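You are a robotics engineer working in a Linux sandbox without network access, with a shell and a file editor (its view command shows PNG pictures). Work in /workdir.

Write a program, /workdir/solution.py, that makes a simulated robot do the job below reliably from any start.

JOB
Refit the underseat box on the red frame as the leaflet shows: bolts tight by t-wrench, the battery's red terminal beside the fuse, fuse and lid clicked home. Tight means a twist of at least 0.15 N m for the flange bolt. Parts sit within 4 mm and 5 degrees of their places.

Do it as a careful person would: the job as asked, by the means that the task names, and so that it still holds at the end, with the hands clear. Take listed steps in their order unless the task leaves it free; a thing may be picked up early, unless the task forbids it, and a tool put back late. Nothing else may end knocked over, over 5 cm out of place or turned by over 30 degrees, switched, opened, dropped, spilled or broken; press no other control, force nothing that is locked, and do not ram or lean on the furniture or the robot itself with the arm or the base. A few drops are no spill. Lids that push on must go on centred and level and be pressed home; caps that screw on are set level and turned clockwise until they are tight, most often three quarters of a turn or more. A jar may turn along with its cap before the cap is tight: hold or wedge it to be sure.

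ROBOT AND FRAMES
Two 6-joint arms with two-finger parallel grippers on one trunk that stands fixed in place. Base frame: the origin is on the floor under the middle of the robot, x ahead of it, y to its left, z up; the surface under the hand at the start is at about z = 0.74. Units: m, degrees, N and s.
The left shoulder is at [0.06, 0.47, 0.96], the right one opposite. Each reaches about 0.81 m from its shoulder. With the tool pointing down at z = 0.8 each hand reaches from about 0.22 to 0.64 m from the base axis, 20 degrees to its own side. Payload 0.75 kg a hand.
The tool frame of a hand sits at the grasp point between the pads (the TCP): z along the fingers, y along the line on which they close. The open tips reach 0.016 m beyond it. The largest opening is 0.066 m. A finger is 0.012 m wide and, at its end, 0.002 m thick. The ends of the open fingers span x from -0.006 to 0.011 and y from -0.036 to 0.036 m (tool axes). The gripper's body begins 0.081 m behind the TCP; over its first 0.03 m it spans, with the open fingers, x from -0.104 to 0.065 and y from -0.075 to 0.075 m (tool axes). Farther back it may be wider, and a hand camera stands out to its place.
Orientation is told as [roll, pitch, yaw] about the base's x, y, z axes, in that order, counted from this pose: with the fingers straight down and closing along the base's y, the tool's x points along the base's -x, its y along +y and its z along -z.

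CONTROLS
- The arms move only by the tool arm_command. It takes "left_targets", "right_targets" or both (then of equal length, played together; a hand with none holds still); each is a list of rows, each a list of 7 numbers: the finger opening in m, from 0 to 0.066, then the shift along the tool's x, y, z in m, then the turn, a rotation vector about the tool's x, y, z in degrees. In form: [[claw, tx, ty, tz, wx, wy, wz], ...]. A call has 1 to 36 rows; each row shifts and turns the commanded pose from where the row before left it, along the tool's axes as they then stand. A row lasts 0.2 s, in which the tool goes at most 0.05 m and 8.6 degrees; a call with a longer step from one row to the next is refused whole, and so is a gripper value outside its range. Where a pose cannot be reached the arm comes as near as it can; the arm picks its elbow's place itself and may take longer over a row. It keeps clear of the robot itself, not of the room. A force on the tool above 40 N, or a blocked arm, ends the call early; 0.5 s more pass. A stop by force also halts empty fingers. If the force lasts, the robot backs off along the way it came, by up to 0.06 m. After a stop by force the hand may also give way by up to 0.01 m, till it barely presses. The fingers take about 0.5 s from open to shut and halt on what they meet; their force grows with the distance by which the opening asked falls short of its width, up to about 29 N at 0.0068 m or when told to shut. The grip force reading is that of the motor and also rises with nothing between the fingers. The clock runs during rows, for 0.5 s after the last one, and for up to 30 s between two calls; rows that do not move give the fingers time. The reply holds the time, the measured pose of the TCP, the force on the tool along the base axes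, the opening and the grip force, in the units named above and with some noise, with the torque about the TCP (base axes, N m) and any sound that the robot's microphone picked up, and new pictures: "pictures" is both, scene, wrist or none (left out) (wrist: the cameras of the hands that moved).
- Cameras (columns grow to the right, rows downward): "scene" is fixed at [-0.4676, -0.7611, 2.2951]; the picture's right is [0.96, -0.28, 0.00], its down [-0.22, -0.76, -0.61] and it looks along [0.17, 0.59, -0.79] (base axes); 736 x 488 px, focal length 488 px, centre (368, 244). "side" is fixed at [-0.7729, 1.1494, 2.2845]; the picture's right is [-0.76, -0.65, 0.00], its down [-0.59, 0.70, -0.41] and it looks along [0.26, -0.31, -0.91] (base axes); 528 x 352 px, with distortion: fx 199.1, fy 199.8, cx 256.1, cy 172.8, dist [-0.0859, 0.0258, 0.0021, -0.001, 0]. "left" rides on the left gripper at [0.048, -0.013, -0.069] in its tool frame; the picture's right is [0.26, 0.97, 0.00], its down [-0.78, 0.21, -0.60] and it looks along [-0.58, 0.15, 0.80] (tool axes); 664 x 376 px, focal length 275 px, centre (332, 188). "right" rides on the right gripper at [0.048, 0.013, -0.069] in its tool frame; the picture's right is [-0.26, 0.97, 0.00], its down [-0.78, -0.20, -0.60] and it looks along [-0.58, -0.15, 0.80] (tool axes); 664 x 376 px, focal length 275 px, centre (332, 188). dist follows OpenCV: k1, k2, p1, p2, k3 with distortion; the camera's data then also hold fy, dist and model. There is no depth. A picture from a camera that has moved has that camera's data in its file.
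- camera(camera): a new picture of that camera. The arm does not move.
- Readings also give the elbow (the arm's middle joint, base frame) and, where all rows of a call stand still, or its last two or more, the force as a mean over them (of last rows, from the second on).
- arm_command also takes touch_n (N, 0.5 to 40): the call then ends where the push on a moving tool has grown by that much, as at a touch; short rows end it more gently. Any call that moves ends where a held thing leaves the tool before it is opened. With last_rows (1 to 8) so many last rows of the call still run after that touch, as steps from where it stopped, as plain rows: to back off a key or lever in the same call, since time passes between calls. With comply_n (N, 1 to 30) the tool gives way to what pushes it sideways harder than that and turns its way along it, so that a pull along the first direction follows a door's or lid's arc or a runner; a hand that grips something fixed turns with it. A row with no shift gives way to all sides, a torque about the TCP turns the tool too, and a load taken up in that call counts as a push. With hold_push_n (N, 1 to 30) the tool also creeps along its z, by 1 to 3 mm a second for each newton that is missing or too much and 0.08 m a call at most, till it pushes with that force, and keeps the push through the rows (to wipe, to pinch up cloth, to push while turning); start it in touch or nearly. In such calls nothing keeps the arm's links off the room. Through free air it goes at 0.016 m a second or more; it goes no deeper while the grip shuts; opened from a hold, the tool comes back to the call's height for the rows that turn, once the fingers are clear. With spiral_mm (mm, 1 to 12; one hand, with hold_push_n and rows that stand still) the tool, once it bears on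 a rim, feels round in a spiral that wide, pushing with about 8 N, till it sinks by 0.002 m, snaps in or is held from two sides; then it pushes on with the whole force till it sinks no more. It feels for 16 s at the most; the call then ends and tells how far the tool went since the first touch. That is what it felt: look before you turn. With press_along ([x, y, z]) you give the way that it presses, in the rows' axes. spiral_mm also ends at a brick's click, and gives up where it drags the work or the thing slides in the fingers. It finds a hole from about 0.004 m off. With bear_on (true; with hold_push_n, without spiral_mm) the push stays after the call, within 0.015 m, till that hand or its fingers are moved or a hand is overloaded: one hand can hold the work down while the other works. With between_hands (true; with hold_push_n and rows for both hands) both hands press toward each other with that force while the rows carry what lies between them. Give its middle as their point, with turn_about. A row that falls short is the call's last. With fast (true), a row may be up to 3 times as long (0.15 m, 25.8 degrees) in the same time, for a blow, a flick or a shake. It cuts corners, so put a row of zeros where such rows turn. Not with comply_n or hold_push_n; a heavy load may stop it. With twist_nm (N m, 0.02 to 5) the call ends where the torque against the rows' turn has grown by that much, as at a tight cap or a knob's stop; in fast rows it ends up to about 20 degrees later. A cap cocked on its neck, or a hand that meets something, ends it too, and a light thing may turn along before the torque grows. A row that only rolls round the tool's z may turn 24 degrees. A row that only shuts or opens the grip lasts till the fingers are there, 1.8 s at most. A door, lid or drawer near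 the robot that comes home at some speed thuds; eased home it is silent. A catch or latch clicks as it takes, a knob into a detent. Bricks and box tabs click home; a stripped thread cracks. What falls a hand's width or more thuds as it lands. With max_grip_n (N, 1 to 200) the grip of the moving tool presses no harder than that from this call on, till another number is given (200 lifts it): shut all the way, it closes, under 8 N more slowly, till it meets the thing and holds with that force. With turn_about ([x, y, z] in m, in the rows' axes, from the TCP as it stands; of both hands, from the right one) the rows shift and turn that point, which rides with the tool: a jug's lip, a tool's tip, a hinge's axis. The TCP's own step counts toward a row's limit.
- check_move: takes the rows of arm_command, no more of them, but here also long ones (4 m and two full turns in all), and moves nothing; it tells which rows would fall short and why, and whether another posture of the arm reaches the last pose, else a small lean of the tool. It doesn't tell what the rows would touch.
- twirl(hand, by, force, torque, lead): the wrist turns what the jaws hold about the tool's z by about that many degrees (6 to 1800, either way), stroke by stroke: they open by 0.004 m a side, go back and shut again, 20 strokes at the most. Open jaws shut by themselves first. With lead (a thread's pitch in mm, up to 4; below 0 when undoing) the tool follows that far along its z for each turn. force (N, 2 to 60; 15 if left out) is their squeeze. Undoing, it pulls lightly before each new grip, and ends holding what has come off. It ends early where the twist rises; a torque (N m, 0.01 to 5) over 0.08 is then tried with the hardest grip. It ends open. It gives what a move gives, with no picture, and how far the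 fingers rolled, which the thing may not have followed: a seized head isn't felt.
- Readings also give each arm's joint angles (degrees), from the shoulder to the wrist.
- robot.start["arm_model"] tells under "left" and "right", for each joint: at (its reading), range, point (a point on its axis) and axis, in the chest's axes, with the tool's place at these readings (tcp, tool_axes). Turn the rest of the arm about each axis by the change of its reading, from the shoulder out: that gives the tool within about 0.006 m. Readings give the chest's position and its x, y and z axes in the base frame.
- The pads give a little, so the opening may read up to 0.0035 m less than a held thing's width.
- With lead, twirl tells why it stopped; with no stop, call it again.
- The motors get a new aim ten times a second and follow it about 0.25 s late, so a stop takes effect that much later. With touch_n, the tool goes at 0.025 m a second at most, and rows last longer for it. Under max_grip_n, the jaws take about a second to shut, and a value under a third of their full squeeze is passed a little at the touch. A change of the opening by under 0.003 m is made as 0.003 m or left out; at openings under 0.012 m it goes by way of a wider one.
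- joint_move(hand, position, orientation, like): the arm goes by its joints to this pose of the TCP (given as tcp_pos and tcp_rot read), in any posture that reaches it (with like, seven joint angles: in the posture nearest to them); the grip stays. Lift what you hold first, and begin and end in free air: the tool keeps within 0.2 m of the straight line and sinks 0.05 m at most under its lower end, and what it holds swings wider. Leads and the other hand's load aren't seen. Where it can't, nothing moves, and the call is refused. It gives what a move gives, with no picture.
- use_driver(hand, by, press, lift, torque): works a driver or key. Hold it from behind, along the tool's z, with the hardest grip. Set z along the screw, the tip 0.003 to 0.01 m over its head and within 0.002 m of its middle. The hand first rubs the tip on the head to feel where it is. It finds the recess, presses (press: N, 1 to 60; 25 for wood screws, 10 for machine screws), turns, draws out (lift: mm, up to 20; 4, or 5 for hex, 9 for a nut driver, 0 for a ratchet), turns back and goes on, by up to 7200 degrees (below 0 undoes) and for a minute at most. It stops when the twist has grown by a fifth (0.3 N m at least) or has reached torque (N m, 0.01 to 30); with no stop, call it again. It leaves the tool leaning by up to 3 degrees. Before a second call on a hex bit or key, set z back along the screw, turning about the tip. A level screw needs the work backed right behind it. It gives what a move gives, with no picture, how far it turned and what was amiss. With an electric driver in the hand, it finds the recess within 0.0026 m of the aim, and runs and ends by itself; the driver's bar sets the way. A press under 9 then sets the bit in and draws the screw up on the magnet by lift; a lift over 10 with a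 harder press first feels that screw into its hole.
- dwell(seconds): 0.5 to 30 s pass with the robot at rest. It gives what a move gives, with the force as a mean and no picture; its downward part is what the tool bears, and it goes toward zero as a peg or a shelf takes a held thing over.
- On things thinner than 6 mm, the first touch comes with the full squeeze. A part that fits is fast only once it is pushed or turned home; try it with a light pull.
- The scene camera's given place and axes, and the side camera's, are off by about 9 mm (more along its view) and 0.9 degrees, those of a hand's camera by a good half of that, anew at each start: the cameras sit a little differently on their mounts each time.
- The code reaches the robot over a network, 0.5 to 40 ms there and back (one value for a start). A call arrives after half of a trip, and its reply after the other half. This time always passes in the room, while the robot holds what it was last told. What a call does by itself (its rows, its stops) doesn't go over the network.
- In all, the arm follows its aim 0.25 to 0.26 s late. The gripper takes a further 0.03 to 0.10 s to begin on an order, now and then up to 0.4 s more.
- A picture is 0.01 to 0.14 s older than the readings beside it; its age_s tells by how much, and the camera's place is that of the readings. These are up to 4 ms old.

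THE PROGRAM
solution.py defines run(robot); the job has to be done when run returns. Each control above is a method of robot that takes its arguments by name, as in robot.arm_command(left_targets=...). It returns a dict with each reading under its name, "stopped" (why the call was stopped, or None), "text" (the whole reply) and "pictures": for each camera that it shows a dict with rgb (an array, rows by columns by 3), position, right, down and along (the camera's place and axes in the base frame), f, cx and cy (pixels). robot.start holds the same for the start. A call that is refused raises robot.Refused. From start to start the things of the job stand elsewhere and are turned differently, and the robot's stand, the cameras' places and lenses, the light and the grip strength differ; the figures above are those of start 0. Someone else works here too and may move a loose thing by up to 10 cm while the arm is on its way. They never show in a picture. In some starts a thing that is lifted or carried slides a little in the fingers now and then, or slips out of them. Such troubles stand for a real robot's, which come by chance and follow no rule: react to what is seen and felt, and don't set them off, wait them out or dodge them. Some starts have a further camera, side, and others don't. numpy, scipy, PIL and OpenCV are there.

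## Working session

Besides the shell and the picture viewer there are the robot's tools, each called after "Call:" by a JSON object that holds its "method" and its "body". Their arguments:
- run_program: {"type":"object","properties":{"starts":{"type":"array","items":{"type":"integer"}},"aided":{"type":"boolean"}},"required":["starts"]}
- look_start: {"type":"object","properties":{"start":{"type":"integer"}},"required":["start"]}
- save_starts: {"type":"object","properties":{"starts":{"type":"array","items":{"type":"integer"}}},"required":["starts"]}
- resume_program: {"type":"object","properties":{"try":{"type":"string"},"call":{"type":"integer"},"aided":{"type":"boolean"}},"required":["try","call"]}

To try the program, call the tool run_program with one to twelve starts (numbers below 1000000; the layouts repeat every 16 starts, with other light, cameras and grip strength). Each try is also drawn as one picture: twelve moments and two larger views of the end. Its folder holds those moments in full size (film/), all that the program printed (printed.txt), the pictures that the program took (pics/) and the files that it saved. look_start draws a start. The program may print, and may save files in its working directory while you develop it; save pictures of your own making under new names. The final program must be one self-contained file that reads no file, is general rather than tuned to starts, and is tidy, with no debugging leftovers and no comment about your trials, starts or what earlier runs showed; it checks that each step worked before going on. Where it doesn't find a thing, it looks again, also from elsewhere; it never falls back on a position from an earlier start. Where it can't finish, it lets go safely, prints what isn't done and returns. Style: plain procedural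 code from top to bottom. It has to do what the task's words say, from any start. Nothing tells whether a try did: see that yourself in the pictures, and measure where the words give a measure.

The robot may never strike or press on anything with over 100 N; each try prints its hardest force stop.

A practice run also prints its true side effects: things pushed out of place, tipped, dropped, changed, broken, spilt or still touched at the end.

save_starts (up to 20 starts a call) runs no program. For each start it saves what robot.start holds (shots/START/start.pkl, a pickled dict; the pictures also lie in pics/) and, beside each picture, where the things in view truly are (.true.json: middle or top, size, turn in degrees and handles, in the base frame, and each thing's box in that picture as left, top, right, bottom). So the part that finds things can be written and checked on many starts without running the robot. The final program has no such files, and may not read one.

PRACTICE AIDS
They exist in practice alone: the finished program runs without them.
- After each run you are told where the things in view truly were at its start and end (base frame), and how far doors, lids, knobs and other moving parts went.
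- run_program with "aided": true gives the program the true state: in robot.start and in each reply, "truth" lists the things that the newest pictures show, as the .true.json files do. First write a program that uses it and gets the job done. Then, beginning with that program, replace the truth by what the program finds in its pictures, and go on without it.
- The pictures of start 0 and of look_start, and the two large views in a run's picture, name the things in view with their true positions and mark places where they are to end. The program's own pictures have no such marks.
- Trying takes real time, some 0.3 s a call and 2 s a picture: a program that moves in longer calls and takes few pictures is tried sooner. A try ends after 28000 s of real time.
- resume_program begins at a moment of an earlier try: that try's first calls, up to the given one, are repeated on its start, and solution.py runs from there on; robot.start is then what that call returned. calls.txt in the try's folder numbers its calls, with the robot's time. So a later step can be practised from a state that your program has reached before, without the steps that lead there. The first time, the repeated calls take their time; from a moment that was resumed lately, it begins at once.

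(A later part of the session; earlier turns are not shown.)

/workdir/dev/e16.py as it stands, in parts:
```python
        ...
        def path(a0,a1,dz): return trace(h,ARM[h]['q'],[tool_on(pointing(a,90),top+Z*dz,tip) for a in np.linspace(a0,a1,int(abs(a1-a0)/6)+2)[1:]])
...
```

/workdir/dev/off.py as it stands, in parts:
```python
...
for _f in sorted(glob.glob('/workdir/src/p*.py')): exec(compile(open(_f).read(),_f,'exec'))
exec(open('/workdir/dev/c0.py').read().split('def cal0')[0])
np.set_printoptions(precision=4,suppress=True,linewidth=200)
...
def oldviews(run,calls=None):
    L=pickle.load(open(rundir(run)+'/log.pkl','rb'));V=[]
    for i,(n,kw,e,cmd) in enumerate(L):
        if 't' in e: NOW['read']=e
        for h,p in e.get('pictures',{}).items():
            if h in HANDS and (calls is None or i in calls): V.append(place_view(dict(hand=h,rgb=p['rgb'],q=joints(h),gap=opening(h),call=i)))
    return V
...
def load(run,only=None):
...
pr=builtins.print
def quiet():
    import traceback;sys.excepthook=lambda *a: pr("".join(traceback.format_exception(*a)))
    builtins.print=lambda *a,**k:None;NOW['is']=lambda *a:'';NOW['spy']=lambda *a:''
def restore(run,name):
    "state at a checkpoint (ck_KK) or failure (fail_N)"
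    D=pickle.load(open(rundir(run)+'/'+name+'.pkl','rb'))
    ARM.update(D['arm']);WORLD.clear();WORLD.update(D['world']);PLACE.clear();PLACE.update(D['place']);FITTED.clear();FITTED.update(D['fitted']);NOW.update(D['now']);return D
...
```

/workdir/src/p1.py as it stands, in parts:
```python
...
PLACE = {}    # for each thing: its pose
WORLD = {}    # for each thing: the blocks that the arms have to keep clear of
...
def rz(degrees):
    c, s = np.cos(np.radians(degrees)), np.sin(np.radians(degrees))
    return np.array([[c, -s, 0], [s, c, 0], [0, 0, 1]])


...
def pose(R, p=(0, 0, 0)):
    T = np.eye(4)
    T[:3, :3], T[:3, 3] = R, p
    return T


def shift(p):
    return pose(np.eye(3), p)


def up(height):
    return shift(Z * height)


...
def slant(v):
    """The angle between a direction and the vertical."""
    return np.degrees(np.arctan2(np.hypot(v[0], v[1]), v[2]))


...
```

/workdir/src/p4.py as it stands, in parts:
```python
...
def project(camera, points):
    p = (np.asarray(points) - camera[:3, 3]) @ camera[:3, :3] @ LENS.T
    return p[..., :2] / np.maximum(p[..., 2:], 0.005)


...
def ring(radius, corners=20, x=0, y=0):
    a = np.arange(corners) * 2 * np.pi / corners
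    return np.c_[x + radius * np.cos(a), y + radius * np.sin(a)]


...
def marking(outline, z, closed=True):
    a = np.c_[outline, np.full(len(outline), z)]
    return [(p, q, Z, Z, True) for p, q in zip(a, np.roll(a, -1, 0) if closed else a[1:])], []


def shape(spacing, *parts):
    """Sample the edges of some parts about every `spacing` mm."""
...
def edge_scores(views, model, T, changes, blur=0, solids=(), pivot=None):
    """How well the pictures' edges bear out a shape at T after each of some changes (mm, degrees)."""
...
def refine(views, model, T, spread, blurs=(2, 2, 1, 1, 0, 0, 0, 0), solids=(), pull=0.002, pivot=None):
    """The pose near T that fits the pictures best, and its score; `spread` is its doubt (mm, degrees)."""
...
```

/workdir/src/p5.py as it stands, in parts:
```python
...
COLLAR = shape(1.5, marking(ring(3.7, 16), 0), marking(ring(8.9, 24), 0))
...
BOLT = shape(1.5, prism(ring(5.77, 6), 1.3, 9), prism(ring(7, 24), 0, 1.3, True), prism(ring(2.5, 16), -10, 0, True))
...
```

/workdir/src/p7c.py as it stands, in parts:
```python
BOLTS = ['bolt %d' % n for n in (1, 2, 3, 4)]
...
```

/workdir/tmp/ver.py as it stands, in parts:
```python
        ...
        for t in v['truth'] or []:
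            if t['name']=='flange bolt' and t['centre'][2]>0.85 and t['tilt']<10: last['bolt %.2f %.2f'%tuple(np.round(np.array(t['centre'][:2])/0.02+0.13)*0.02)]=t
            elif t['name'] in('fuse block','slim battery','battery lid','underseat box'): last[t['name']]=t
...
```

```bash
cd /workdir; cat src/p7.py src/p7c.py
```

```text
# ------------------------------------------------- survey and calibration

def survey():
    for h in HANDS[::-1]:
        park(h)
    WORLD['unseen'] = UNSEEN
    views = survey_half('left') + survey_half('right')
    del WORLD['unseen']
    return views


def survey_half(h):
    """Pictures of one half of the bench from high up, in postures that differ as much as they can."""
    chosen = [ARM[h]['q']]
    for y, x in product((0.55, 0.4, 0.25, 0.1, -0.05), (0.28, 0.4, 0.52, 0.64)):
        tries = (solve(h, look_pose(h, np.array([x, y * SIDE[h], NOW['table']]), *how), parked(h), 10)
                 for how in RANDOM.uniform((0.26, 0, -180, -180), (0.5, 42, 180, 180), (400, 4)))
        options = [q for q in tries if q is not None and -80 < q[0] * SIDE[h] < 25 and abs(q[3]) < 110
                   and abs(q[4]) > 12 and abs(q[5]) < 130 and 0.02 < clearance(h, q, 0.066) < 0.07]
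        options.sort(key=lambda q: np.linalg.norm((q - chosen) * [1, 2, 1.5, 1, 1, 0.5], axis=1).min())
        chosen += options[-1:]
    views, left = [], chosen[1:]
    while left:
        travel(h, left.pop(np.argmin(np.abs(left - ARM[h]['q']).max(1))), 0.066)
        views.append(snap(h))
    park(h)
    return views


BOLTS = ['bolt %d' % n for n in (1, 2, 3, 4)]
BENCH = np.array([0.52, 0]), np.array([0.28, 0.66])    # the middle and the half size of what the hands can reach
SURE = 0.27                                            # a large thing that fits with this score is there
COLOURS = np.array([[1, 1, 1], [2, 0, -2], [-1, 2, -1]]).T * [1 / 3, 0.7, 0.7]


def put(name, P):
    """Note where a thing is."""
    PLACE[name] = P
    WORLD[name] = kind(name)['blocks'](P)


def middle(name, P=None):
    return at(PLACE[name] if P is None else P, np.array(kind(name)['centre']) * MM)


def floors(place):
    """The heights of what a small thing at about a place may lie on."""
    heights = place[2] + np.arange(-24, 16, 0.5) * MM
    columns = [np.r_[xy, 0] + heights[:, None] * Z for xy in ring(6, 4) * MM + place[:2]]
    solid = [heights[distances(column, BOLTS + ['fuse', 'astray']) < 0] for column in columns]
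    return {inside[-1] for inside in solid if len(inside)}


def levels(name):
    """The heights above the table on which a thing may lie, once it has been carried about."""
    if name == 'box':
        return np.array([0, BOX_RISE, 45, 80, PLATE_TOP]) * MM
    in_box = [4.4, COLLAR_TOP] + ([] if 'lies' in kind(name) else [34, 99.5])
    return np.array([0] + [BOX_RISE + z for z in in_box if 'box' in FITTED]) * MM


def redness(views, points):
    colours = [cv2.remap(view['rgb'], np.float32(project(view['camera'], points))[None], None, cv2.INTER_LINEAR)
               for view in views]
    return np.mean(np.log(np.array(colours) + 25.0) @ [1, -0.5, -0.5])


def distinctness(view, model, T):
    """How much the colours within a shape's outline differ from all around it, and suit the thing: the fuse
    is yellow, and a bolt is not brown."""
    pixels = np.clip(project(view['camera'], at(T, model['points'])), 0, [WIDTH - 1, HEIGHT - 1])
    corner = np.maximum(pixels.min(0) - 10, 0).astype(int)
    part = tuple(slice(a, int(b) + 10) for a, b in zip(corner, pixels.max(0)))[::-1]
    free, image = view['free'][part], log_image(dict(rgb=view['rgb'][part]))
    mask = np.zeros_like(free)
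    for faces in model['solids']:
        own = (model['points'] @ faces[:, :3].T - faces[:, 3]).max(1) < 0.1 * MM
        cv2.fillConvexPoly(mask, cv2.convexHull(np.int32((pixels[own] - corner) * 8 + 0.5)), 1, shift=3)
    away = cv2.distanceTransform(1 - mask, cv2.DIST_L2, 3)
    inside, around = image[cv2.erode(mask, np.ones((3, 3))) * free > 0], image[(away > 2.5) & (away < 8)]
    if min(len(inside), len(around)) < 10:
        return 0
    gaps = np.percentile(cdist(inside[::len(inside) // 300 + 1] @ COLOURS, around @ COLOURS), 3, axis=1)
    alien = 1.2 - 2 * np.percentile(yellowness(inside), 75) if model is FUSE else np.percentile(inside @ [1, 0, -1], 75)
    return 0.5 * np.mean(gaps / (gaps + 0.08)) - 0.3 * max(0, alien)


def likeness(name, views, T):
    """The pose near T of the fuse or a bolt, and how well its edges and colours bear it out."""
    model = kind(name)['model']
    T, score = refine(views, model, T, [1, 1, 0.7, 3, 3, 6], (1.3, 1, 1, 0, 0, 0))
    return T, score + sum(distinctness(view, model, T) for view in views) / max(len(views), 1)


def ruled_out(name, P):
    """A small thing cannot be inside another, nor where the fingers keep missing it; and a collar of the box
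    only looks like a bolt on its head."""
    centre = middle(name, P)
    collar = cdist(at(inv(PLACE['box']), [centre])[:, :2], HOLES * MM).min() < 0.005 and P[2, 2] < -0.9
    misses = sum(np.linalg.norm(centre - other) < 0.008 for other in NOW['missed'])
    return collar or misses > 2 or distances(centre[None], ('table', 'astray', name))[0] < 0.002


def fit_small(name, views, place):
    """The pose and likeness of a bolt or fuse that lies, in whatever way, close to a place."""
    K, views = kind(name), showing(views, place)[:3]
    grid = np.pad(lattice((-11, 11), (-11, 11), (0, 0), 1.4) / MM, ((0, 0), (0, 3)))
    fits = []
    for R in K['lies']:
        found = []
        for floor, yaw in product(floors(place), range(0, 360 if abs(R[2, 2]) < 0.9 else 180, 18)):
            T = resting(K['model'], rz(yaw) @ R, np.r_[place[:2], floor])
            scores = edge_scores(views, K['model'], T, grid, 1.3)[0]
            found.append((scores.max(), shift(grid[scores.argmax(), :3] * MM) @ T))
        fits += [likeness(name, views, T) for _, T in sorted(found, key=lambda fit: -fit[0])[:3]]
    return max((fit for fit in fits if not ruled_out(name, fit[0])), key=lambda fit: fit[1], default=(shift(place), 0))


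def fit_large(name, views, P):
    """The pose of a thing that stands at about P, or there the other way round, and its score."""
    views = showing(views, middle(name, P))[:6]
    spread = [2.5, 2.5, 1, 0.3, 0.3, 1.5] if P[2, 3] < NOW['table'] + 0.01 * P[2, 2] else [4, 4, 7, 4, 4, 2.5]
    P, score = max((refine(views, kind(name)['model'], P @ pose(rz(turn)), spread) for turn in (0, 180)),
                   key=lambda fit: fit[1])
    if name == 'battery' and views:
        pad = lattice((-16, 6), (34, 54), (86.7, 86.7), 4)
        if redness(views, at(P, pad)) > redness(views, at(P, pad * [1, -1, 1])):
            P, score = refine(views, BATTERY, P @ pose(rz(180)), spread)
    return P, score


def find_large(name, views, centre, reach, heights, R=np.eye(3)):
    """Find a thing in the views, within `reach` of a place and at one of some heights above the table."""
    fits = [fit_large(name, views, P) for floor in heights
            for P in candidates(views, kind(name)['model'], R, centre, reach, floor)]
    P, score = max(fits, key=lambda fit: fit[1], default=(None, 0))
    print('   found', name, P is not None and desc(P), round(score, 2))  # DBG
    if score > SURE:
        put(name, P)
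    return score > SURE


def find_small(names, views, centre, reach, heights):
    """Look closer at each place where the views hint at the fuse or a bolt, until these are all found."""
    hints = [(mark, place) for floor in heights
             for mark, place in specks(names[0], views, centre, reach, NOW['table'] + floor + 0.009)
             if any(abs(place[2] - z - 0.005) < 0.011 for z in floors(place))
             and distances(place + np.outer([0.008, 0.02], Z), ('table', 'rack', 'astray')).min() > 0.003]
    likely, certain = kind(names[0])['scores']
    close, tried, fits = [], [], []
    for _, place in sorted(hints, key=lambda hint: -hint[0]):
        if sum(score > certain for _, score in fits) == len(names) or len(tried) > 12 + 25 * np.max(reach):
            break
        if any(np.linalg.norm(place - other) < 0.007 for other in tried):
            continue
        tried.append(place)
        if len(showing(close, place, 0.26)) < 2:
            close = close[-20:] + look(np.r_[place[:2], max(floors(place)) + 0.008], 0.19, 2, ('astray',), (0, 35))
        P, score = fit_small(names[0], close, place)
        print('   speck', names[0], (place * 1000).round(), desc(P), round(score, 2), NOW['is'](names[0], P))  # DBG
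        same = [fit for fit in fits if np.linalg.norm(middle(names[0], fit[0]) - middle(names[0], P)) < 0.011]
        if score > max([likely] + [fit[1] for fit in same]):
            fits = [fit for fit in fits if not any(fit is other for other in same)] + [(P, score)]
    for name, (P, _) in zip(names, sorted(fits, key=lambda fit: -fit[1])):
        put(name, P)
    return len(fits) >= len(names)


def map_room(marks):
    """From the marks of the survey: the free part of the bench, the leaning leaflet and the room's side."""
    R = rz(wrap(bearing(PLACE['frame'][:3, 0]), 90))
    bench = marks[np.abs(marks[:, 2] - NOW['table']) < 0.002] @ R
    low, high = np.percentile(bench, (0.3, 99.7), axis=0) / MM
    NOW['spots'] = lattice((low[0] + 25, high[0] - 25), (low[1] + 25, high[1] - 25), [NOW['table'] / MM] * 2, 15) @ R.T
    side = min(-595, low[1] - 50, at(PLACE['box'], outline('box'))[:, 1].min() / MM - 50)
    WORLD['room'] = [TRUNK, block(np.eye(4), (-600, 600), (-1200, side), (0, 2000))]
    heights = marks[:, 2] - NOW['table']
    raised = marks[(heights > 0.025) & (heights < 0.13) & (distances(marks, ('table',)) > 0.02)] - Z * NOW['table']
    best = (0,)
    for yaw in np.arange(-40, 40, 0.5):
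        T = pose(rz(yaw) @ ry(-LEAFLET_SLOPE), Z * NOW['table'])
        local = raised @ T[:3, :3]
        for depth in local[::len(local) // 100 + 1, 2]:
            flat = local[np.abs(local[:, 2] - depth) < 0.003]
            best = max(best, (len(flat), T, flat), key=lambda b: b[0])
    if best[0] > 7:
        (_, right, front), (_, left, _) = np.percentile(best[2], (2, 98), axis=0) / MM
        foot = -front / np.tan(np.radians(LEAFLET_SLOPE))
        WORLD['room'].append(block(best[1], (foot, foot + 335), (min(right, left - 450), max(left, right + 450)),
                                   (front - 200, front + 6)))


def explore():
    """Calibrate the arms and find everything."""
    WORLD.clear()
    PLACE.clear()
    WORLD['room'] = UNSEEN
    views = survey()
    marks = calibrate(views)
    for name in ('frame', 'box', 'battery', 'lid', 'rack', 'wrench'):
        if not find_large(name, views, *BENCH, [STAND_FLOOR * MM * (name == 'wrench')]):
            raise Failed('the %s was not found' % name)
    stand = pose(rz(bearing(PLACE['rack'][:3, 0])), np.r_[PLACE['wrench'][:2, 3], NOW['table']])
    put('stand', stand)
    NOW['bar'] = bearing(PLACE['wrench'][:3, 0])
    map_room(marks)
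    if not all([find_small(names, views, *BENCH, [0]) for names in (['fuse'], BOLTS)]) and NOW['chance'] < 2:
        raise Failed('the fuse or a bolt was not found')


def seek(name):
    """Find a thing that isn't where it was: around that place, else anywhere on the bench or in the box."""
    def find(views, centre, reach):
        if 'lies' in kind(name):
            return find_small([name], views, centre, reach, levels(name))
        return find_large(name, views, centre, reach, levels(name), kind(name)['rests'][0])

    found, before = False, WORLD.pop(name, [])
    if name in PLACE:
        last = middle(name)
        size = np.linalg.norm(outline(name) - np.array(kind(name)['centre']) * MM, axis=1).max() / MM
        below = last - np.outer(np.arange(0, 0.6, 0.005), Z)
        centre = below[np.argmax(distances(below) < 0.01)]
        top = (centre[2] - NOW['table']) / MM + min(2 * size, 120)
        WORLD['astray'] = [block(shift(np.r_[centre[:2], NOW['table']]), *[(-size - 100, size + 100)] * 2, (0, top))]
        WORLD['astray'] += before
        found = find(look(centre, 0.3, 6, list(WORLD), (0, 30)), centre, 0.14)
    if not found and 'box' in FITTED:
        views = [view for x in (-110, 0, 100) for view in
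                 look(at(PLACE['box'], np.array([x, 0, 5]) * MM), 0.28, 3, ('astray',), (0, 20))]
        found = find(views, middle('box'), 0.2)
    found = found or find(survey(), *BENCH)
    WORLD.pop('astray', None)
    if not found:
        if before:
            WORLD[name] = before
        raise Failed('the %s was not found' % name)


def in_place(name, views):
    """Tell if the views show a thing about where it is believed to be, and note where exactly."""
    if 'lies' in kind(name):
        P, score = fit_small(name, views, middle(name))
    else:
        P, score = refine(showing(views, middle(name)), kind(name)['model'], PLACE[name], [3, 3, 0.5, 0.2, 0.2, 2.5])
    if views: print('   see', name, desc(P), round(score, 2), NOW['is'](name, P))  # DBG
    there = score > kind(name).get('scores', [SURE])[0]
    if there:
        put(name, P)
    return there


def locate(name):
    """Look where a thing is now, and also its large neighbours: someone may have moved them."""
    for _ in range(3):
        if name in WORLD:
            views = look(middle(name), 0.16 if 'lies' in kind(name) else 0.22, 2, (name,))
            if in_place(name, views):
                break
        seek(name)
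    else:
        raise Failed('the %s was not found' % name)
    for other in ('battery', 'lid'):
        if other != name and other not in FITTED and np.linalg.norm((middle(other) - middle(name))[:2]) < 0.27:
            if not (other in WORLD and (in_place(other, showing(views, middle(other), 0.3))
                                        or in_place(other, look(middle(other), 0.25, 2, (other,))))):
                seek(other)
```

```bash
cd /workdir; cat src/p4.py; grep -n "BOLT\b\|BOLT =\|BOLT_CLOSE\|COLLAR\|THREAD" src/p5.py
```

```text
# ------------------------------------------------------------------ seeing

FOCAL, WIDTH, HEIGHT = 275.4, 664, 376
LENS = np.array([[FOCAL, 0, 331.5], [0, FOCAL, 187.5], [0, 0, 1]])
WHOLE = np.pad(np.ones((HEIGHT - 6, WIDTH - 6)), 3)
TENSORS = {}    # the edge images that were last used


def project(camera, points):
    p = (np.asarray(points) - camera[:3, 3]) @ camera[:3, :3] @ LENS.T
    return p[..., :2] / np.maximum(p[..., 2:], 0.005)


def rays(camera, pixels):
    return unit(np.c_[pixels, np.ones(len(pixels))] @ np.linalg.inv(LENS).T @ camera[:3, :3].T)


def on_plane(camera, pixels, z):
    d = rays(camera, pixels)
    return camera[:3, 3] + d * ((z - camera[2, 3]) / np.minimum(d[:, 2:], -0.05))


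def finger_parts(gap):
    """The fingers as four convex clouds of points."""
    return [(finger_outline(depths) + Y * gap / 2) * [1, side, 1]
            for side, depths in product((1, -1), ([0, 16, 46], [46, 56, 66, 75]))]


def free_pixels(h, gap):
    """The part of a hand's picture that its own fingers leave free."""
    mask = np.ones((HEIGHT, WIDTH), np.uint8)
    for part in finger_parts(gap):
        grown = (part[:, None] + lattice(*[(-1.5, 1.5)] * 3)).reshape(-1, 3)
        pixels = np.clip(project(ARM[h]['mount'], grown), -3000, 3000).astype(np.int32)
        cv2.fillConvexPoly(mask, cv2.convexHull(pixels), 0)
    mask[:3] = mask[-3:] = mask[:, :3] = mask[:, -3:] = 0
    return mask


def place_view(view):
    h = view['hand']
    view['tool'] = tool_at(h, view['q'])
    view['camera'] = view['tool'] @ ARM[h]['mount']
    view['free'] = free_pixels(h, view['gap'])
    return view


def snap(h):
    picture = call('camera', camera=h)['pictures'][h]
    NOW['pictures'] += 1
    return place_view(dict(number=NOW['pictures'], hand=h, rgb=picture['rgb'], q=joints(h), gap=opening(h)))


def hidden(eye, points, solids):
    """Which points lie behind one of these convex solids."""
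    result = np.zeros(len(points), bool)
    way = unit(eye - points)
    far = np.linalg.norm(eye - points, axis=1)
    for faces in solids:
        rate = way @ faces[:, :3].T
        depth = faces[:, 3] - 0.15 * MM - points @ faces[:, :3].T
        t = depth / np.where(np.abs(rate) < 1e-9, 1e-9, rate)
        enter = np.where(rate < 0, t, 0).max(1)
        leave = np.minimum(np.where(rate >= 0, t, 9).min(1), far)
        result |= np.maximum(enter, 0) < leave
    return result


def look_pose(h, target, distance, tilt, azimuth, spin=0, row=130):
    """The tool's pose that shows a target between the open fingers, the camera leaning by `tilt`."""
    mount = ARM[h]['mount']
    sight = rays(mount, [[332 + 8 * SIDE[h], row]])[0]
    R = pointing(azimuth, tilt, spin) @ rot(unit(np.cross(sight, Z)), slant(sight))
    return pose(R, target - R @ (mount[:3, 3] + sight * distance))


def look(target, distance, count=1, skip=(), tilts=(0, 45), h=None):
    """Pictures of a place from different sides, taken by the nearer hand unless one is named."""
    if h is None:
        h = 'left' if target[1] > 0 else 'right'
        park(OTHER[h])
    solids = [b for name, blocks in WORLD.items() if name not in skip for b in blocks]
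    solids.append(block(goal(OTHER[h]), (-104, 70), (-80, 80), (-300, -55)))
    options = []
    for n, (far, *how) in enumerate(RANDOM.uniform((0, tilts[0], -180, -180), (1, tilts[1], 180, 180), (3000, 4))):
        if n > 600 and len(options) > 30:
            break
        T = look_pose(h, target, distance + (0.2 * far ** 3 if n < 1200 else 0.4 * far), *how)
        q = solve(h, T, parked(h), 8)
        if q is not None and abs(q[3]) < 110 and abs(q[4]) > 12 and abs(q[5]) < 140:
            options.append((q, at(T, ARM[h]['mount'][:3, 3]) - target))
    views = []

    def cost(option):
        q, eye = option
        alike = sum(max(0, 0.55 - np.linalg.norm(unit(eye) - unit(v['camera'][:3, 3] - target))) for v in views)
        return np.linalg.norm(eye) / distance + 4 * alike + 0.001 * np.abs(q - ARM[h]['q']).sum() + 0.003 * slant(eye)

    while len(views) < count and options:
        options.sort(key=cost)
        while options:
            q, eye = options.pop(0)
            if clearance(h, q, 0.066) > 0.015 and not hidden(target + eye, target[None], solids)[0]:
                way = route(h, q, 0.066)
                if way is not None and follow(h, way, 0.066):
                    learn(h)
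                    views.append(snap(h))
                    break
    return views


def look_again(view):
    travel(view['hand'], view['q'], 0.066)
    return snap(view['hand'])


def showing(views, point, within=0.6):
    """The views that show a point from no farther than `within`, the nearest first."""
    def distance(view):
        u, v = project(view['camera'], point)
        inside = 25 < u < WIDTH - 25 and 20 < v < HEIGHT - 20 and view['free'][int(v), int(u)]
        return np.linalg.norm(view['camera'][:3, 3] - point) if inside else np.inf
    return [view for view in sorted(views, key=distance) if distance(view) < within]


# Things are known by their edges. A shape is made of prisms and of flat markings, all in mm.

def ring(radius, corners=20, x=0, y=0):
    a = np.arange(corners) * 2 * np.pi / corners
    return np.c_[x + radius * np.cos(a), y + radius * np.sin(a)]


def rectangle(xs, ys):
    return np.array([(xs[0], ys[0]), (xs[1], ys[0]), (xs[1], ys[1]), (xs[0], ys[1])], float)


def prism(outline, z0, z1, smooth=False):
    """The edges and faces of an upright prism whose outline runs anticlockwise."""
    a = np.c_[outline, np.zeros(len(outline))]
    b = np.roll(a, -1, 0)
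    normals = unit(np.cross(b - a, Z))
    edges = []
    for i, n in enumerate(normals):
        edges += [(a[i] + Z * z1, b[i] + Z * z1, n, Z, True), (a[i] + Z * z0, b[i] + Z * z0, n, -Z, True),
                  (a[i] + Z * z0, a[i] + Z * z1, n, normals[i - 1], not smooth)]
    faces = np.r_[np.c_[normals, np.sum(normals * a, 1) * MM], [[0, 0, 1, z1 * MM], [0, 0, -1, -z0 * MM]]]
    return edges, [faces]


def rod(a, b, radius):
    """A round bar from a to b."""
    way = np.subtract(b, a)
    R = rz(bearing(way)) @ ry(slant(way))
    edges, (faces,) = prism(ring(radius, 24), 0, np.linalg.norm(way), True)
    normals = faces[:, :3] @ R.T
    return ([(R @ p + a, R @ q + a, R @ n1, R @ n2, crease) for p, q, n1, n2, crease in edges],
            [np.c_[normals, faces[:, 3] + normals @ a * MM]])


def marking(outline, z, closed=True):
    a = np.c_[outline, np.full(len(outline), z)]
    return [(p, q, Z, Z, True) for p, q in zip(a, np.roll(a, -1, 0) if closed else a[1:])], []


def shape(spacing, *parts):
    """Sample the edges of some parts about every `spacing` mm."""
    rows = []
    for a, b, n1, n2, crease in (edge for edges, _ in parts for edge in edges):
        length = np.linalg.norm(b - a)
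        n = max(1, round(length / spacing))
        rows += [((a + (b - a) * (i + 0.5) / n) * MM, unit(b - a), n1, n2, crease, length / n) for i in range(n)]
    names = 'points', 'along', 'face1', 'face2', 'crease', 'length'
    return dict(zip(names, map(np.array, zip(*rows))), solids=[s for _, solids in parts for s in solids])


def log_image(view):
    return cv2.GaussianBlur(np.log(view['rgb'].astype(np.float32) + 25), (0, 0), 0.6)


def products(image):
    """The products of an image's slopes along its columns and rows, as a mean over the colours."""
    gx, gy = (cv2.Scharr(image, -1, *order, scale=1 / 32) for order in ((1, 0), (0, 1)))
    return [cv2.transform(p, np.full((1, 3), 1 / 3)) for p in (gx * gx, gx * gy, gy * gy)]


def gradients(view, blur):
    """The structure tensor of a picture, spread over `blur` pixels."""
    key = view['number'], blur
    if key in TENSORS:
        J = TENSORS.pop(key)
    elif blur:
        J = gradients(view, 0)
        J = cv2.GaussianBlur(J * (0.05 / (np.sqrt(J[..., :1] + J[..., 2:]) + 0.02)) ** 1.5, (0, 0), blur)
    else:
        J = np.dstack(products(log_image(view)))
    TENSORS[key] = J
    if len(TENSORS) > 20:
        del TENSORS[next(iter(TENSORS))]
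    return J


def seen_edges(view, model, T, solids=()):
    """The edge samples that a view shows of a shape at T: points, normals in the picture, weights."""
    camera = view['camera']
    eye = at(inv(T), camera[:3, 3])
    front1, front2 = (np.sum((eye - model['points']) * model[f], 1) > 0 for f in ('face1', 'face2'))
    k = np.flatnonzero(np.where(model['crease'], front1 | front2, front1 ^ front2))
    k = k[~hidden(eye, model['points'][k], model['solids'])]
    points = at(T, model['points'][k])
    pixels = project(camera, points)
    along = project(camera, points + model['along'][k] @ T[:3, :3].T * 0.1 * MM) - pixels + 1e-9
    u, v = np.clip(pixels, 0, [WIDTH - 1, HEIGHT - 1]).astype(int).T
    shown = (view['free'][v, u] > 0) & ~hidden(camera[:3, 3], points, solids)
    weight = model['length'][k] * np.minimum(np.linalg.norm(along, axis=1) * 10, 2.5)
    return points[shown], unit(along[shown] @ [[0, 1], [-1, 0]]), weight[shown]


def edge_scores(views, model, T, changes, blur=0, solids=(), pivot=None):
    """How well the pictures' edges bear out a shape at T after each of some changes (mm, degrees)."""
    pivot = T[:3, 3] if pivot is None else pivot
    turns = Rotation.from_rotvec(np.radians(changes[:, 3:])).as_matrix()
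    total, weights = np.zeros(len(changes)), 1e-9
    for view in views:
        points, n, weight = seen_edges(view, model, T, solids)
        if len(points):
            moved = (points - pivot) @ turns.transpose(0, 2, 1) + pivot + changes[:, None, :3] * MM
            pixels = project(view['camera'], moved).astype(np.float32)
            J = cv2.remap(gradients(view, blur), pixels, None, cv2.INTER_LINEAR)
            across = J[..., 0] * n[:, 0] ** 2 + 2 * J[..., 1] * n[:, 0] * n[:, 1] + J[..., 2] * n[:, 1] ** 2
            a, b = (np.sqrt(np.maximum(x, 0)) for x in (across, J[..., 0] + J[..., 2] - across))
            total += (a / (a + 0.05) - b / (b + 0.05)) @ weight
            weights += weight.sum()
    return total / weights, weights


def refine(views, model, T, spread, blurs=(2, 2, 1, 1, 0, 0, 0, 0), solids=(), pull=0.002, pivot=None):
    """The pose near T that fits the pictures best, and its score; `spread` is its doubt (mm, degrees)."""
    spread = np.array(spread, float)
    root, moved = np.diag(spread), np.zeros(6)
    for blur in blurs:
        changes = RANDOM.normal(0, 1, (300, 6)) @ root
        changes[0] = 0
        scores = edge_scores(views, model, T, changes, blur, solids, pivot)[0]
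        scores -= pull * np.sum(((moved + changes) / np.maximum(spread, 1e-9)) ** 2, 1)
        best = changes[np.argsort(-scores)[:20]]
        step = best[:10].mean(0)
        moved += step
        T = shift(step[:3] * MM) @ about(T[:3, 3] if pivot is None else pivot, rot(step[3:], 1)) @ T
        root = np.linalg.qr(np.r_[(best - step) / np.sqrt(14), 0.3 * root], mode='r')
    return T, edge_scores(views, model, T, np.zeros((1, 6)), 0, solids)[0][0]
16:PLATE_TOP, BOX_RISE, COLLAR_TOP = 118.8, 14, 110
32:            *[marking(ring(r, 16, *hole), COLLAR_TOP) for hole in HOLES for r in (3.7, 8.9)])
33:THREAD = shape(1, marking(ring(2.9, 16), 0))
34:COLLAR = shape(1.5, marking(ring(3.7, 16), 0), marking(ring(8.9, 24), 0))
43:BOLT = shape(1.5, prism(ring(5.77, 6), 1.3, 9), prism(ring(7, 24), 0, 1.3, True), prism(ring(2.5, 16), -10, 0, True))
44:BOLT_CLOSE = shape(1, prism(ring(5.7, 6), 1.3, 8.4), marking(ring(5, 6), 9), prism(ring(6.9, 24), 0, 1.3, True),
```

```bash
cd /workdir; nproc; ls -ld --time-style=full-iso runs/077*/film.png | awk '{print $7,$9}'; grep -h "   started" runs/0[67]*/debug.txt | awk '{for(i=1;i<=NF;i++) if($i=="yaw"){print $(i+2);break}}' | sort -n | uniq -c | awk '{printf "%s:%s ",$2,$1}'; echo; echo hold; grep -h "   hold bolt" runs/07*/debug.txt | awk '{for(i=1;i<=NF;i++) if($i=="yaw"){print $(i+2);break}}' | sort -n | uniq -c | awk '{printf "%s:%s ",$2,$1}'; echo; ls runs/076_start128; grep -n -B12 "   started" runs/076_start128/debug.txt | head -60 | cut -c1-170
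```

```text
2
00:00:00.000000000 runs/077_start132/film.png
00:00:00.000000000 runs/077_start134/film.png
00:00:00.000000000 runs/077_start135/film.png
00:00:00.000000000 runs/077_start137/film.png
00:00:00.000000000 runs/077_start138/film.png
00:00:00.000000000 runs/077_start140/film.png
00:00:00.000000000 runs/077_start142/film.png
00:00:00.000000000 runs/077_start143/film.png
0.21:1 0.27:1 0.28:1 0.29:2 0.3:2 0.31:9 0.32:9 0.33:31 0.34:27 0.35:43 0.36:59 0.37:49 0.38:40 0.39:18 0.4:5 0.41:1 
hold
0.29:1 0.3:2 0.32:2 0.33:3 0.34:3 0.35:5 0.36:11 0.37:11 0.38:9 0.39:15 0.4:16 0.41:21 0.42:16 0.43:14 0.44:17 0.45:9 0.46:13 0.47:10 0.48:14 0.49:7 0.5:2 0.51:2 0.53:1 0.54:1 
calls.txt
ck_00.pkl
ck_01.pkl
ck_02.pkl
ck_03.pkl
ck_04.pkl
ck_05.pkl
ck_06.pkl
ck_07.pkl
ck_08.pkl
ck_09.pkl
ck_10.pkl
ck_11.pkl
ck_12.pkl
ck_13.pkl
ck_14.pkl
debug.txt
film
film.png
log.pkl
pics
printed.txt
solution.py
93-   settle True 1 [ 0.5 -0.1  0.1] [-0.  -0.1 -0.4]
94-   settle True 0 [ 0.1 -0.1  1. ] [-0.  -0.1 -0. ]
95-   put down bolt 1 [279.   -2.5 747.8] tilt 106.0 az 80.0 yaw -100.0
96-   see bolt 1 [277.7  -1.1 746.8] tilt 103.8 az 79.7 yaw -168.1 0.61 | TRUE off [-0.3 -0.6 -0. ] yaw 143 tilt 106
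97-   pre bolt 1 left [279.4   7.9 756.8] tilt 139.2 az -100.3 yaw 79.7 [ 0.2  0.5 -0. ] 0.36 | TRUE off [-0.1 -0.1 -0.1] yaw 143 tilt 106
98-   settle True 4 [-0.1 -0.2  0.2] [-0.2 -0.4  0. ]
99-   settle True 1 [0.8 0.3 0.5] [-0.2 -0.1  0.1]
100-   hold bolt 1 [-0.5 -0.3 -0.6] tilt 2.2 az 62.1 yaw -0.0 0.37 0.0126 tilt 105 | TRUE off [ 0.2 -0.6 -0.3] yaw 148 tilt 105
101-   hold bolt 1 [ 0.3  0.3 -0.7] tilt 2.9 az -94.2 yaw -0.0 0.42 0.0126 tilt 3 | TRUE off [ 0.2 -0.8 -0.4] yaw 101 tilt 3
102-   settle True 5 [-0.3  0.  -0.3] [ 0.3 -0.  -0.3]
103-   enter 0 0 0 [-0.1 -0.6 -0.4] tilt 0.1 az -131.9 yaw -0.2 | TRUE off [-0.2  0.  -0.9] yaw 100 tilt 0
104-   turned [-0.7 -0.4 -0.8] tilt 0.2 az 46.8 yaw -84.8 | TRUE off [-0.4  0.  -1.2] yaw 60 tilt 0
105:   started [-0.1 -0.3 -0.2] tilt 1.6 az -178.9 yaw 1.9 0.36 | TRUE off [ 0.1  0.1 -0.6] yaw 60 tilt 0
--
111-   settle True 0 [ 0.2 -0.3  0. ] [-0.   0.1 -0.3]
112-   settle False 2 [-1.   1.5 -0.6] [ 0.3  0.5 -0.1]
113-   put down bolt 2 [277.7 312.1 747.8] tilt 106.0 az 80.0 yaw -100.0
114-   see bolt 2 [276.5 312.7 747.1] tilt 105.3 az 75.7 yaw -169.4 0.55 | TRUE off [ 0.4 -0.8  0.2] yaw 140 tilt 106
115-   pre bolt 2 left [279.2 323.2 755.9] tilt 129.7 az -104.3 yaw 75.7 [ 0.2  1.2 -0.1] 0.36 | TRUE off [0.6 0.4 0.1] yaw 140 tilt 106
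116-   settle True 1 [-0.6 -0.3 -0.2] [-0.1  0.  -0.1]
117-   settle True 1 [ 0.3 -0.1  0.4] [-0.1 -0.   0.6]
118-   hold bolt 2 [-0.3  0.2 -0.9] tilt 2.6 az -52.4 yaw 0.1 0.38 0.0126 tilt 107 | TRUE off [-0.8 -0.3  0.2] yaw 144 tilt 104
119-   hold bolt 2 [ 0.6  0.1 -0.1] tilt 5.1 az -173.8 yaw -0.0 0.43 0.0126 tilt 5 | TRUE off [-0.2 -0.6 -0.1] yaw 72 tilt 3
120-   settle True 2 [ 0.2  0.3 -0.1] [ 0.4 -0.  -0.3]
121-   enter 0 0 0 [ 0.6 -0.3 -0.1] tilt 0.1 az 80.4 yaw -0.1 | TRUE off [ 0.2 -0.3 -0.7] yaw 72 tilt 0
122-   turned [-0.3 -0.8 -0.2] tilt 0.2 az -86.3 yaw -115.2 | TRUE off [ 0.  -0.4 -0.9] yaw 32 tilt 0
123:   started [-0.7 -0.3  0. ] tilt 2.6 az -30.3 yaw 33.3 0.39 | TRUE off [-0.4  0.2 -0.6] yaw 32 tilt 0
--
126-   see bolt 3 [387.7 483.1 754.4] tilt 95.8 az -108.1 yaw 68.6 0.56 | TRUE off [-0.1 -0.4 -0.6] yaw -108 tilt 100
127-   see battery [543.4 352.  740. ] tilt 0.1 az -179.7 yaw -114.0 0.51 | TRUE off [ 0.4  0.  -3.7] yaw -114 tilt 0
128-   see lid [596.1 505.6 741.1] tilt 0.1 az -93.0 yaw 169.7 0.48 | TRUE off [-0.8 -0.5  1.1] yaw 169 tilt 0
129-   pre bolt 3 left [384.8 474.3 764.9] tilt 139.2 az 71.9 yaw -108.1 [ 0.3  0.6 -0. ] 0.32 | TRUE off [ 0.2  0.1 -0.6] yaw -108 tilt 100
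130-   settle True 3 [-0.4  0.4  0.4] [-0.3  0.1  0.5]
131-   settle False 2 [-0.5 -1.7  0.3] [-0.4 -0.4  0.2]
132-   hold bolt 3 [-0.5 -0.1 -0.8] tilt 2.7 az 48.8 yaw -0.1 0.29 0.0125 tilt 97 | TRUE off [-0.1  0.3 -1. ] yaw -136 tilt 100
133-   hold bolt 3 [-0.1 -0.1 -0.6] tilt 2.2 az 31.1 yaw -0.0 0.44 0.0125 tilt 2 | TRUE off [ 0.6 -0.8 -1.8] yaw 170 tilt 4
134-   settle False 6 [-0.2  0.7 -1.7] [-0.   0.1 -0. ]
135-   enter 0 0 0 [ 0.  -1.6  2. ] tilt 0.5 az 128.0 yaw -0.5 | TRUE off [ 0.7 -1.4 -1.5] yaw 170 tilt 1
136-   hold bolt 3 [ 0.1 -0.   0.1] tilt 1.3 az 166.3 yaw 0.0 0.48 0.0125 tilt 2 | TRUE off [ 0.9 -1.5 -1.4] yaw 170 tilt 1
137-   turned [ 0.3 -0.8 -2.7] tilt 1.5 az 110.4 yaw -54.8 | TRUE off [ 0.4 -0.7 -3.2] yaw 134 tilt 0
138:   started [ 0.2 -0.3  0. ] tilt 1.8 az -152.4 yaw 14.4 0.36 | TRUE off [ 0.3 -0.1 -0.5] yaw 134 tilt 0
--
150-   settle True 1 [-0.   0.1 -1.2] [ 0.3 -0.2 -0.1]
151-   settle True 2 [ 0.3 -0.2  0.3] [ 0.1 -0.1 -0.1]
152-   put down bolt 4 [ 353.6 -256.8  747.8] tilt 106.0 az 0.0 yaw 180.0
153-   see bolt 4 [ 355.2 -257.7  747.8] tilt 105.9 az 1.1 yaw 117.7 0.5 | TRUE off [-0.3 -0.7  1. ] yaw 63 tilt 107
154-   pre bolt 4 right [ 364.7 -257.5  757.5] tilt 137.1 az -178.9 yaw 1.1 [ 1.3  0.1 -0.1] 0.31 | TRUE off [ 1.  -0.6  0.9] yaw 63 tilt 107
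155-   settle True 1 [-0.   0.  -0.2] [-0.  -0.4  0. ]
156-   settle True 0 [-0.3 -0.4  1.6] [0.  0.  0.1]
157-   hold bolt 4 [ 0.2 -0.1 -0. ] tilt 1.0 az 5.6 yaw -0.0 0.39 0.0126 tilt 107 | TRUE off [ 1.2 -0.6  0.7] yaw 64 tilt 106
158-   hold bolt 4 [ 0.5 -0.  -0.9] tilt 1.2 az 70.9 yaw -0.0 0.43 0.0126 tilt 1 | TRUE off [ 0.2 -0.2 -0. ] yaw -105 tilt 1
159-   settle False 6 [-0.9  0.3 -1.6] [-0.2 -0.1  0.3]
160-   enter 0 0 0 [ 0.4  0.2 -0.1] tilt 0.4 az -137.3 yaw 0.2 | TRUE off [ 0.2  0.6 -1.1] yaw -105 tilt 0
161-   turned [0.1 0.  0. ] tilt 0.5 az -129.1 yaw 65.3 | TRUE off [ 0.6  0.3 -1. ] yaw -146 tilt 0
162:   started [-0.3  0.7  0.1] tilt 1.4 az -102.7 yaw 33.6 0.37 | TRUE off [ 0.2  1.1 -1. ] yaw -146 tilt 0
```

```bash
cd /workdir; export OMP_NUM_THREADS=1; grep -h "   started" runs/0[67]*/debug.txt | awk '{for(i=1;i<=NF;i++) if($i=="yaw"){if($(i+2)<0.3)print; break}}' | cut -c1-160; cat > tmp/st.py <<'E'
import sys;sys.path.insert(0,'/workdir/dev')
from off import *
quiet()
import os
for d in sorted(glob.glob('/workdir/runs/076_*')):
    run=os.path.basename(d)
    D=pickle.load(open(d+'/log.pkl','rb'));B=D['place']['box']
    ck=pickle.load(open(d+'/ck_07.pkl','rb'));last=ck['calls'];first=pickle.load(open(d+'/ck_03.pkl','rb'))['calls']
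    V,L=load(run,lambda v:first<=v['call']<=last)
    restore(run,'ck_07')
    for n in range(4):
        seat=shift(PLACE[BOLTS[n]][:3,3]);c=seat[:3,3]
        G=[v for v in V if 'rgb' in v and np.linalg.norm(project(v['camera'],c)-[332,130])<30 and np.linalg.norm(v['camera'][:3,3]-c)<0.3 and v['gap']>0.06]
        there=lambda v:any(t['name']=='flange bolt' and np.linalg.norm(np.array(t['centre'])-c)<0.006 for t in v['truth'])
        for lab in (False,True):
            views=[v for v in G if there(v)==lab][-2:]
            if len(views)<2: continue
            P,s=max((refine(views,BOLT,seat@pose(rz(y)),[1,1,1,3,3,8],solids=WORLD['box']) for y in (0,20,40)),key=lambda f:f[1])
            T,sc=refine(views,COLLAR,up(-0.0048)@seat,[1,1,0.5,0,0,0],(1,1,0,0,0))
            inner=edge_scores(views,shape(1.5,marking(ring(3.7,16),0)),T,np.zeros((1,6)))[0][0]
            pr(run,n,'bolt' if lab else 'EMPTY','bolt %.2f tilt %.0f dz %.1f collar %.2f inner %.2f'%(s,slant(P[:3,2]),(P-seat)[2,3]*1000,sc,inner))
E
time python tmp/st.py 2>&1 | sort -k3,3 -s
```

```text
   started [0.3 0.1 0.5] tilt 2.4 az -88.4 yaw 24.6 0.28 | TRUE off [ 2.7 -0.5 -0.7] yaw -28 tilt 0
   started [ 0.2 -0.5  0.5] tilt 1.8 az 66.4 yaw 14.9 0.27 | TRUE off [ 0.4 -0.6 -0.6] yaw 129 tilt 0
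   started [-0.  -0.  -0.6] tilt 2.2 az -71.7 yaw -19.9 0.29 | TRUE off [ 2.8 -0.9 -1.6] yaw 101 tilt 0
   started [-3.3 -2.5 -1.6] tilt 1.2 az -161.4 yaw -3.6 0.21 | TRUE off [-1.9 -1.7 -1.3] yaw -17 tilt 40
   started [ 1.4 -0.3 -1.7] tilt 0.7 az 137.3 yaw 29.6 0.29 | TRUE off [ 4.7 -0.6 -3. ] yaw 31 tilt 0
076_start128 0 EMPTY bolt 0.19 tilt 7 dz -3.9 collar 0.52 inner 0.45
076_start128 1 EMPTY bolt 0.17 tilt 7 dz -4.4 collar 0.51 inner 0.43
076_start128 2 EMPTY bolt 0.19 tilt 6 dz -2.8 collar 0.49 inner 0.40
076_start128 3 EMPTY bolt 0.20 tilt 3 dz -3.0 collar 0.47 inner 0.39
076_start129 0 EMPTY bolt 0.16 tilt 1 dz -2.0 collar 0.53 inner 0.50
076_start129 1 EMPTY bolt 0.22 tilt 3 dz -2.4 collar 0.52 inner 0.44
076_start129 2 EMPTY bolt 0.18 tilt 7 dz -3.0 collar 0.48 inner 0.35
076_start129 3 EMPTY bolt 0.19 tilt 8 dz -2.5 collar 0.46 inner 0.34
076_start130 0 EMPTY bolt 0.20 tilt 4 dz -3.8 collar 0.52 inner 0.44
076_start130 1 EMPTY bolt 0.15 tilt 4 dz -4.1 collar 0.52 inner 0.42
076_start130 2 EMPTY bolt 0.17 tilt 5 dz -3.6 collar 0.50 inner 0.37
076_start130 3 EMPTY bolt 0.14 tilt 2 dz -0.7 collar 0.47 inner 0.40
076_start131 0 EMPTY bolt 0.20 tilt 3 dz -1.5 collar 0.51 inner 0.43
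076_start131 1 EMPTY bolt 0.15 tilt 4 dz -4.2 collar 0.52 inner 0.38
076_start131 2 EMPTY bolt 0.16 tilt 2 dz -4.8 collar 0.52 inner 0.47
076_start131 3 EMPTY bolt 0.18 tilt 3 dz -2.4 collar 0.52 inner 0.49
076_start133 0 EMPTY bolt 0.17 tilt 2 dz -2.7 collar 0.51 inner 0.45
076_start133 1 EMPTY bolt 0.17 tilt 2 dz -4.4 collar 0.54 inner 0.43
076_start133 2 EMPTY bolt 0.21 tilt 4 dz -4.2 collar 0.53 inner 0.45
076_start133 3 EMPTY bolt 0.17 tilt 5 dz -2.4 collar 0.50 inner 0.39
076_start136 0 EMPTY bolt 0.20 tilt 4 dz -2.8 collar 0.52 inner 0.44
076_start136 1 EMPTY bolt 0.17 tilt 5 dz -2.7 collar 0.53 inner 0.43
076_start136 2 EMPTY bolt 0.18 tilt 5 dz -2.3 collar 0.51 inner 0.39
076_start136 3 EMPTY bolt 0.16 tilt 3 dz -3.9 collar 0.51 inner 0.39
076_start139 0 EMPTY bolt 0.18 tilt 2 dz -4.5 collar 0.47 inner 0.40
076_start139 1 EMPTY bolt 0.19 tilt 2 dz -4.3 collar 0.50 inner 0.37
076_start139 2 EMPTY bolt 0.17 tilt 4 dz -3.8 collar 0.52 inner 0.45
076_start139 3 EMPTY bolt 0.20 tilt 6 dz -3.6 collar 0.54 inner 0.47
076_start141 0 EMPTY bolt 0.14 tilt 2 dz -3.7 collar 0.45 inner 0.31
076_start141 1 EMPTY bolt 0.14 tilt 3 dz -3.8 collar 0.45 inner 0.36
076_start141 2 EMPTY bolt 0.18 tilt 8 dz -3.2 collar 0.49 inner 0.36
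076_start141 3 EMPTY bolt 0.15 tilt 4 dz -4.0 collar 0.51 inner 0.41
076_start128 0 bolt bolt 0.37 tilt 2 dz 0.1 collar 0.25 inner 0.04
076_start128 1 bolt bolt 0.39 tilt 2 dz 0.1 collar 0.27 inner 0.10
076_start128 2 bolt bolt 0.37 tilt 2 dz 0.0 collar 0.27 inner 0.12
076_start128 3 bolt bolt 0.36 tilt 3 dz 0.4 collar 0.25 inner 0.02
076_start129 0 bolt bolt 0.34 tilt 3 dz 0.5 collar 0.19 inner 0.06
076_start129 1 bolt bolt 0.34 tilt 3 dz 0.1 collar 0.28 inner 0.07
076_start129 2 bolt bolt 0.35 tilt 2 dz 0.0 collar 0.26 inner 0.06
076_start129 3 bolt bolt 0.34 tilt 1 dz 0.1 collar 0.27 inner 0.05
076_start130 0 bolt bolt 0.34 tilt 1 dz -0.1 collar 0.26 inner 0.05
076_start130 1 bolt bolt 0.34 tilt 2 dz -0.0 collar 0.26 inner 0.08
076_start130 2 bolt bolt 0.34 tilt 3 dz -0.1 collar 0.28 inner 0.10
076_start130 3 bolt bolt 0.34 tilt 2 dz 0.1 collar 0.28 inner 0.04
076_start131 0 bolt bolt 0.40 tilt 2 dz -0.1 collar 0.28 inner 0.10
076_start131 1 bolt bolt 0.38 tilt 3 dz 0.1 collar 0.27 inner 0.15
076_start131 2 bolt bolt 0.38 tilt 1 dz 0.0 collar 0.29 inner 0.08
076_start131 3 bolt bolt 0.37 tilt 1 dz -0.0 collar 0.28 inner 0.14
076_start133 0 bolt bolt 0.33 tilt 2 dz -0.3 collar 0.23 inner 0.09
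076_start133 1 bolt bolt 0.39 tilt 2 dz 0.0 collar 0.29 inner 0.07
076_start133 2 bolt bolt 0.37 tilt 1 dz 0.1 collar 0.25 inner 0.02
076_start133 3 bolt bolt 0.37 tilt 1 dz -0.1 collar 0.30 inner 0.07
076_start136 0 bolt bolt 0.36 tilt 1 dz 0.1 collar 0.26 inner 0.08
076_start136 1 bolt bolt 0.39 tilt 2 dz 0.0 collar 0.28 inner 0.09
076_start136 2 bolt bolt 0.38 tilt 2 dz 0.1 collar 0.29 inner 0.13
076_start136 3 bolt bolt 0.39 tilt 1 dz 0.0 collar 0.26 inner 0.05
076_start139 0 bolt bolt 0.36 tilt 0 dz -0.0 collar 0.27 inner 0.11
076_start139 1 bolt bolt 0.36 tilt 2 dz -0.0 collar 0.24 inner 0.05
076_start139 2 bolt bolt 0.33 tilt 2 dz -0.1 collar 0.25 inner 0.11
076_start139 3 bolt bolt 0.33 tilt 3 dz 0.0 collar 0.27 inner 0.08
076_start141 0 bolt bolt 0.36 tilt 2 dz -0.1 collar 0.24 inner 0.01
076_start141 1 bolt bolt 0.32 tilt 3 dz 0.0 collar 0.25 inner 0.12
076_start141 2 bolt bolt 0.34 tilt 2 dz 0.0 collar 0.23 inner -0.05
076_start141 3 bolt bolt 0.36 tilt 1 dz 0.2 collar 0.26 inner 0.07
real	0m17.493s
user	0m16.594s
sys	0m0.538s
```

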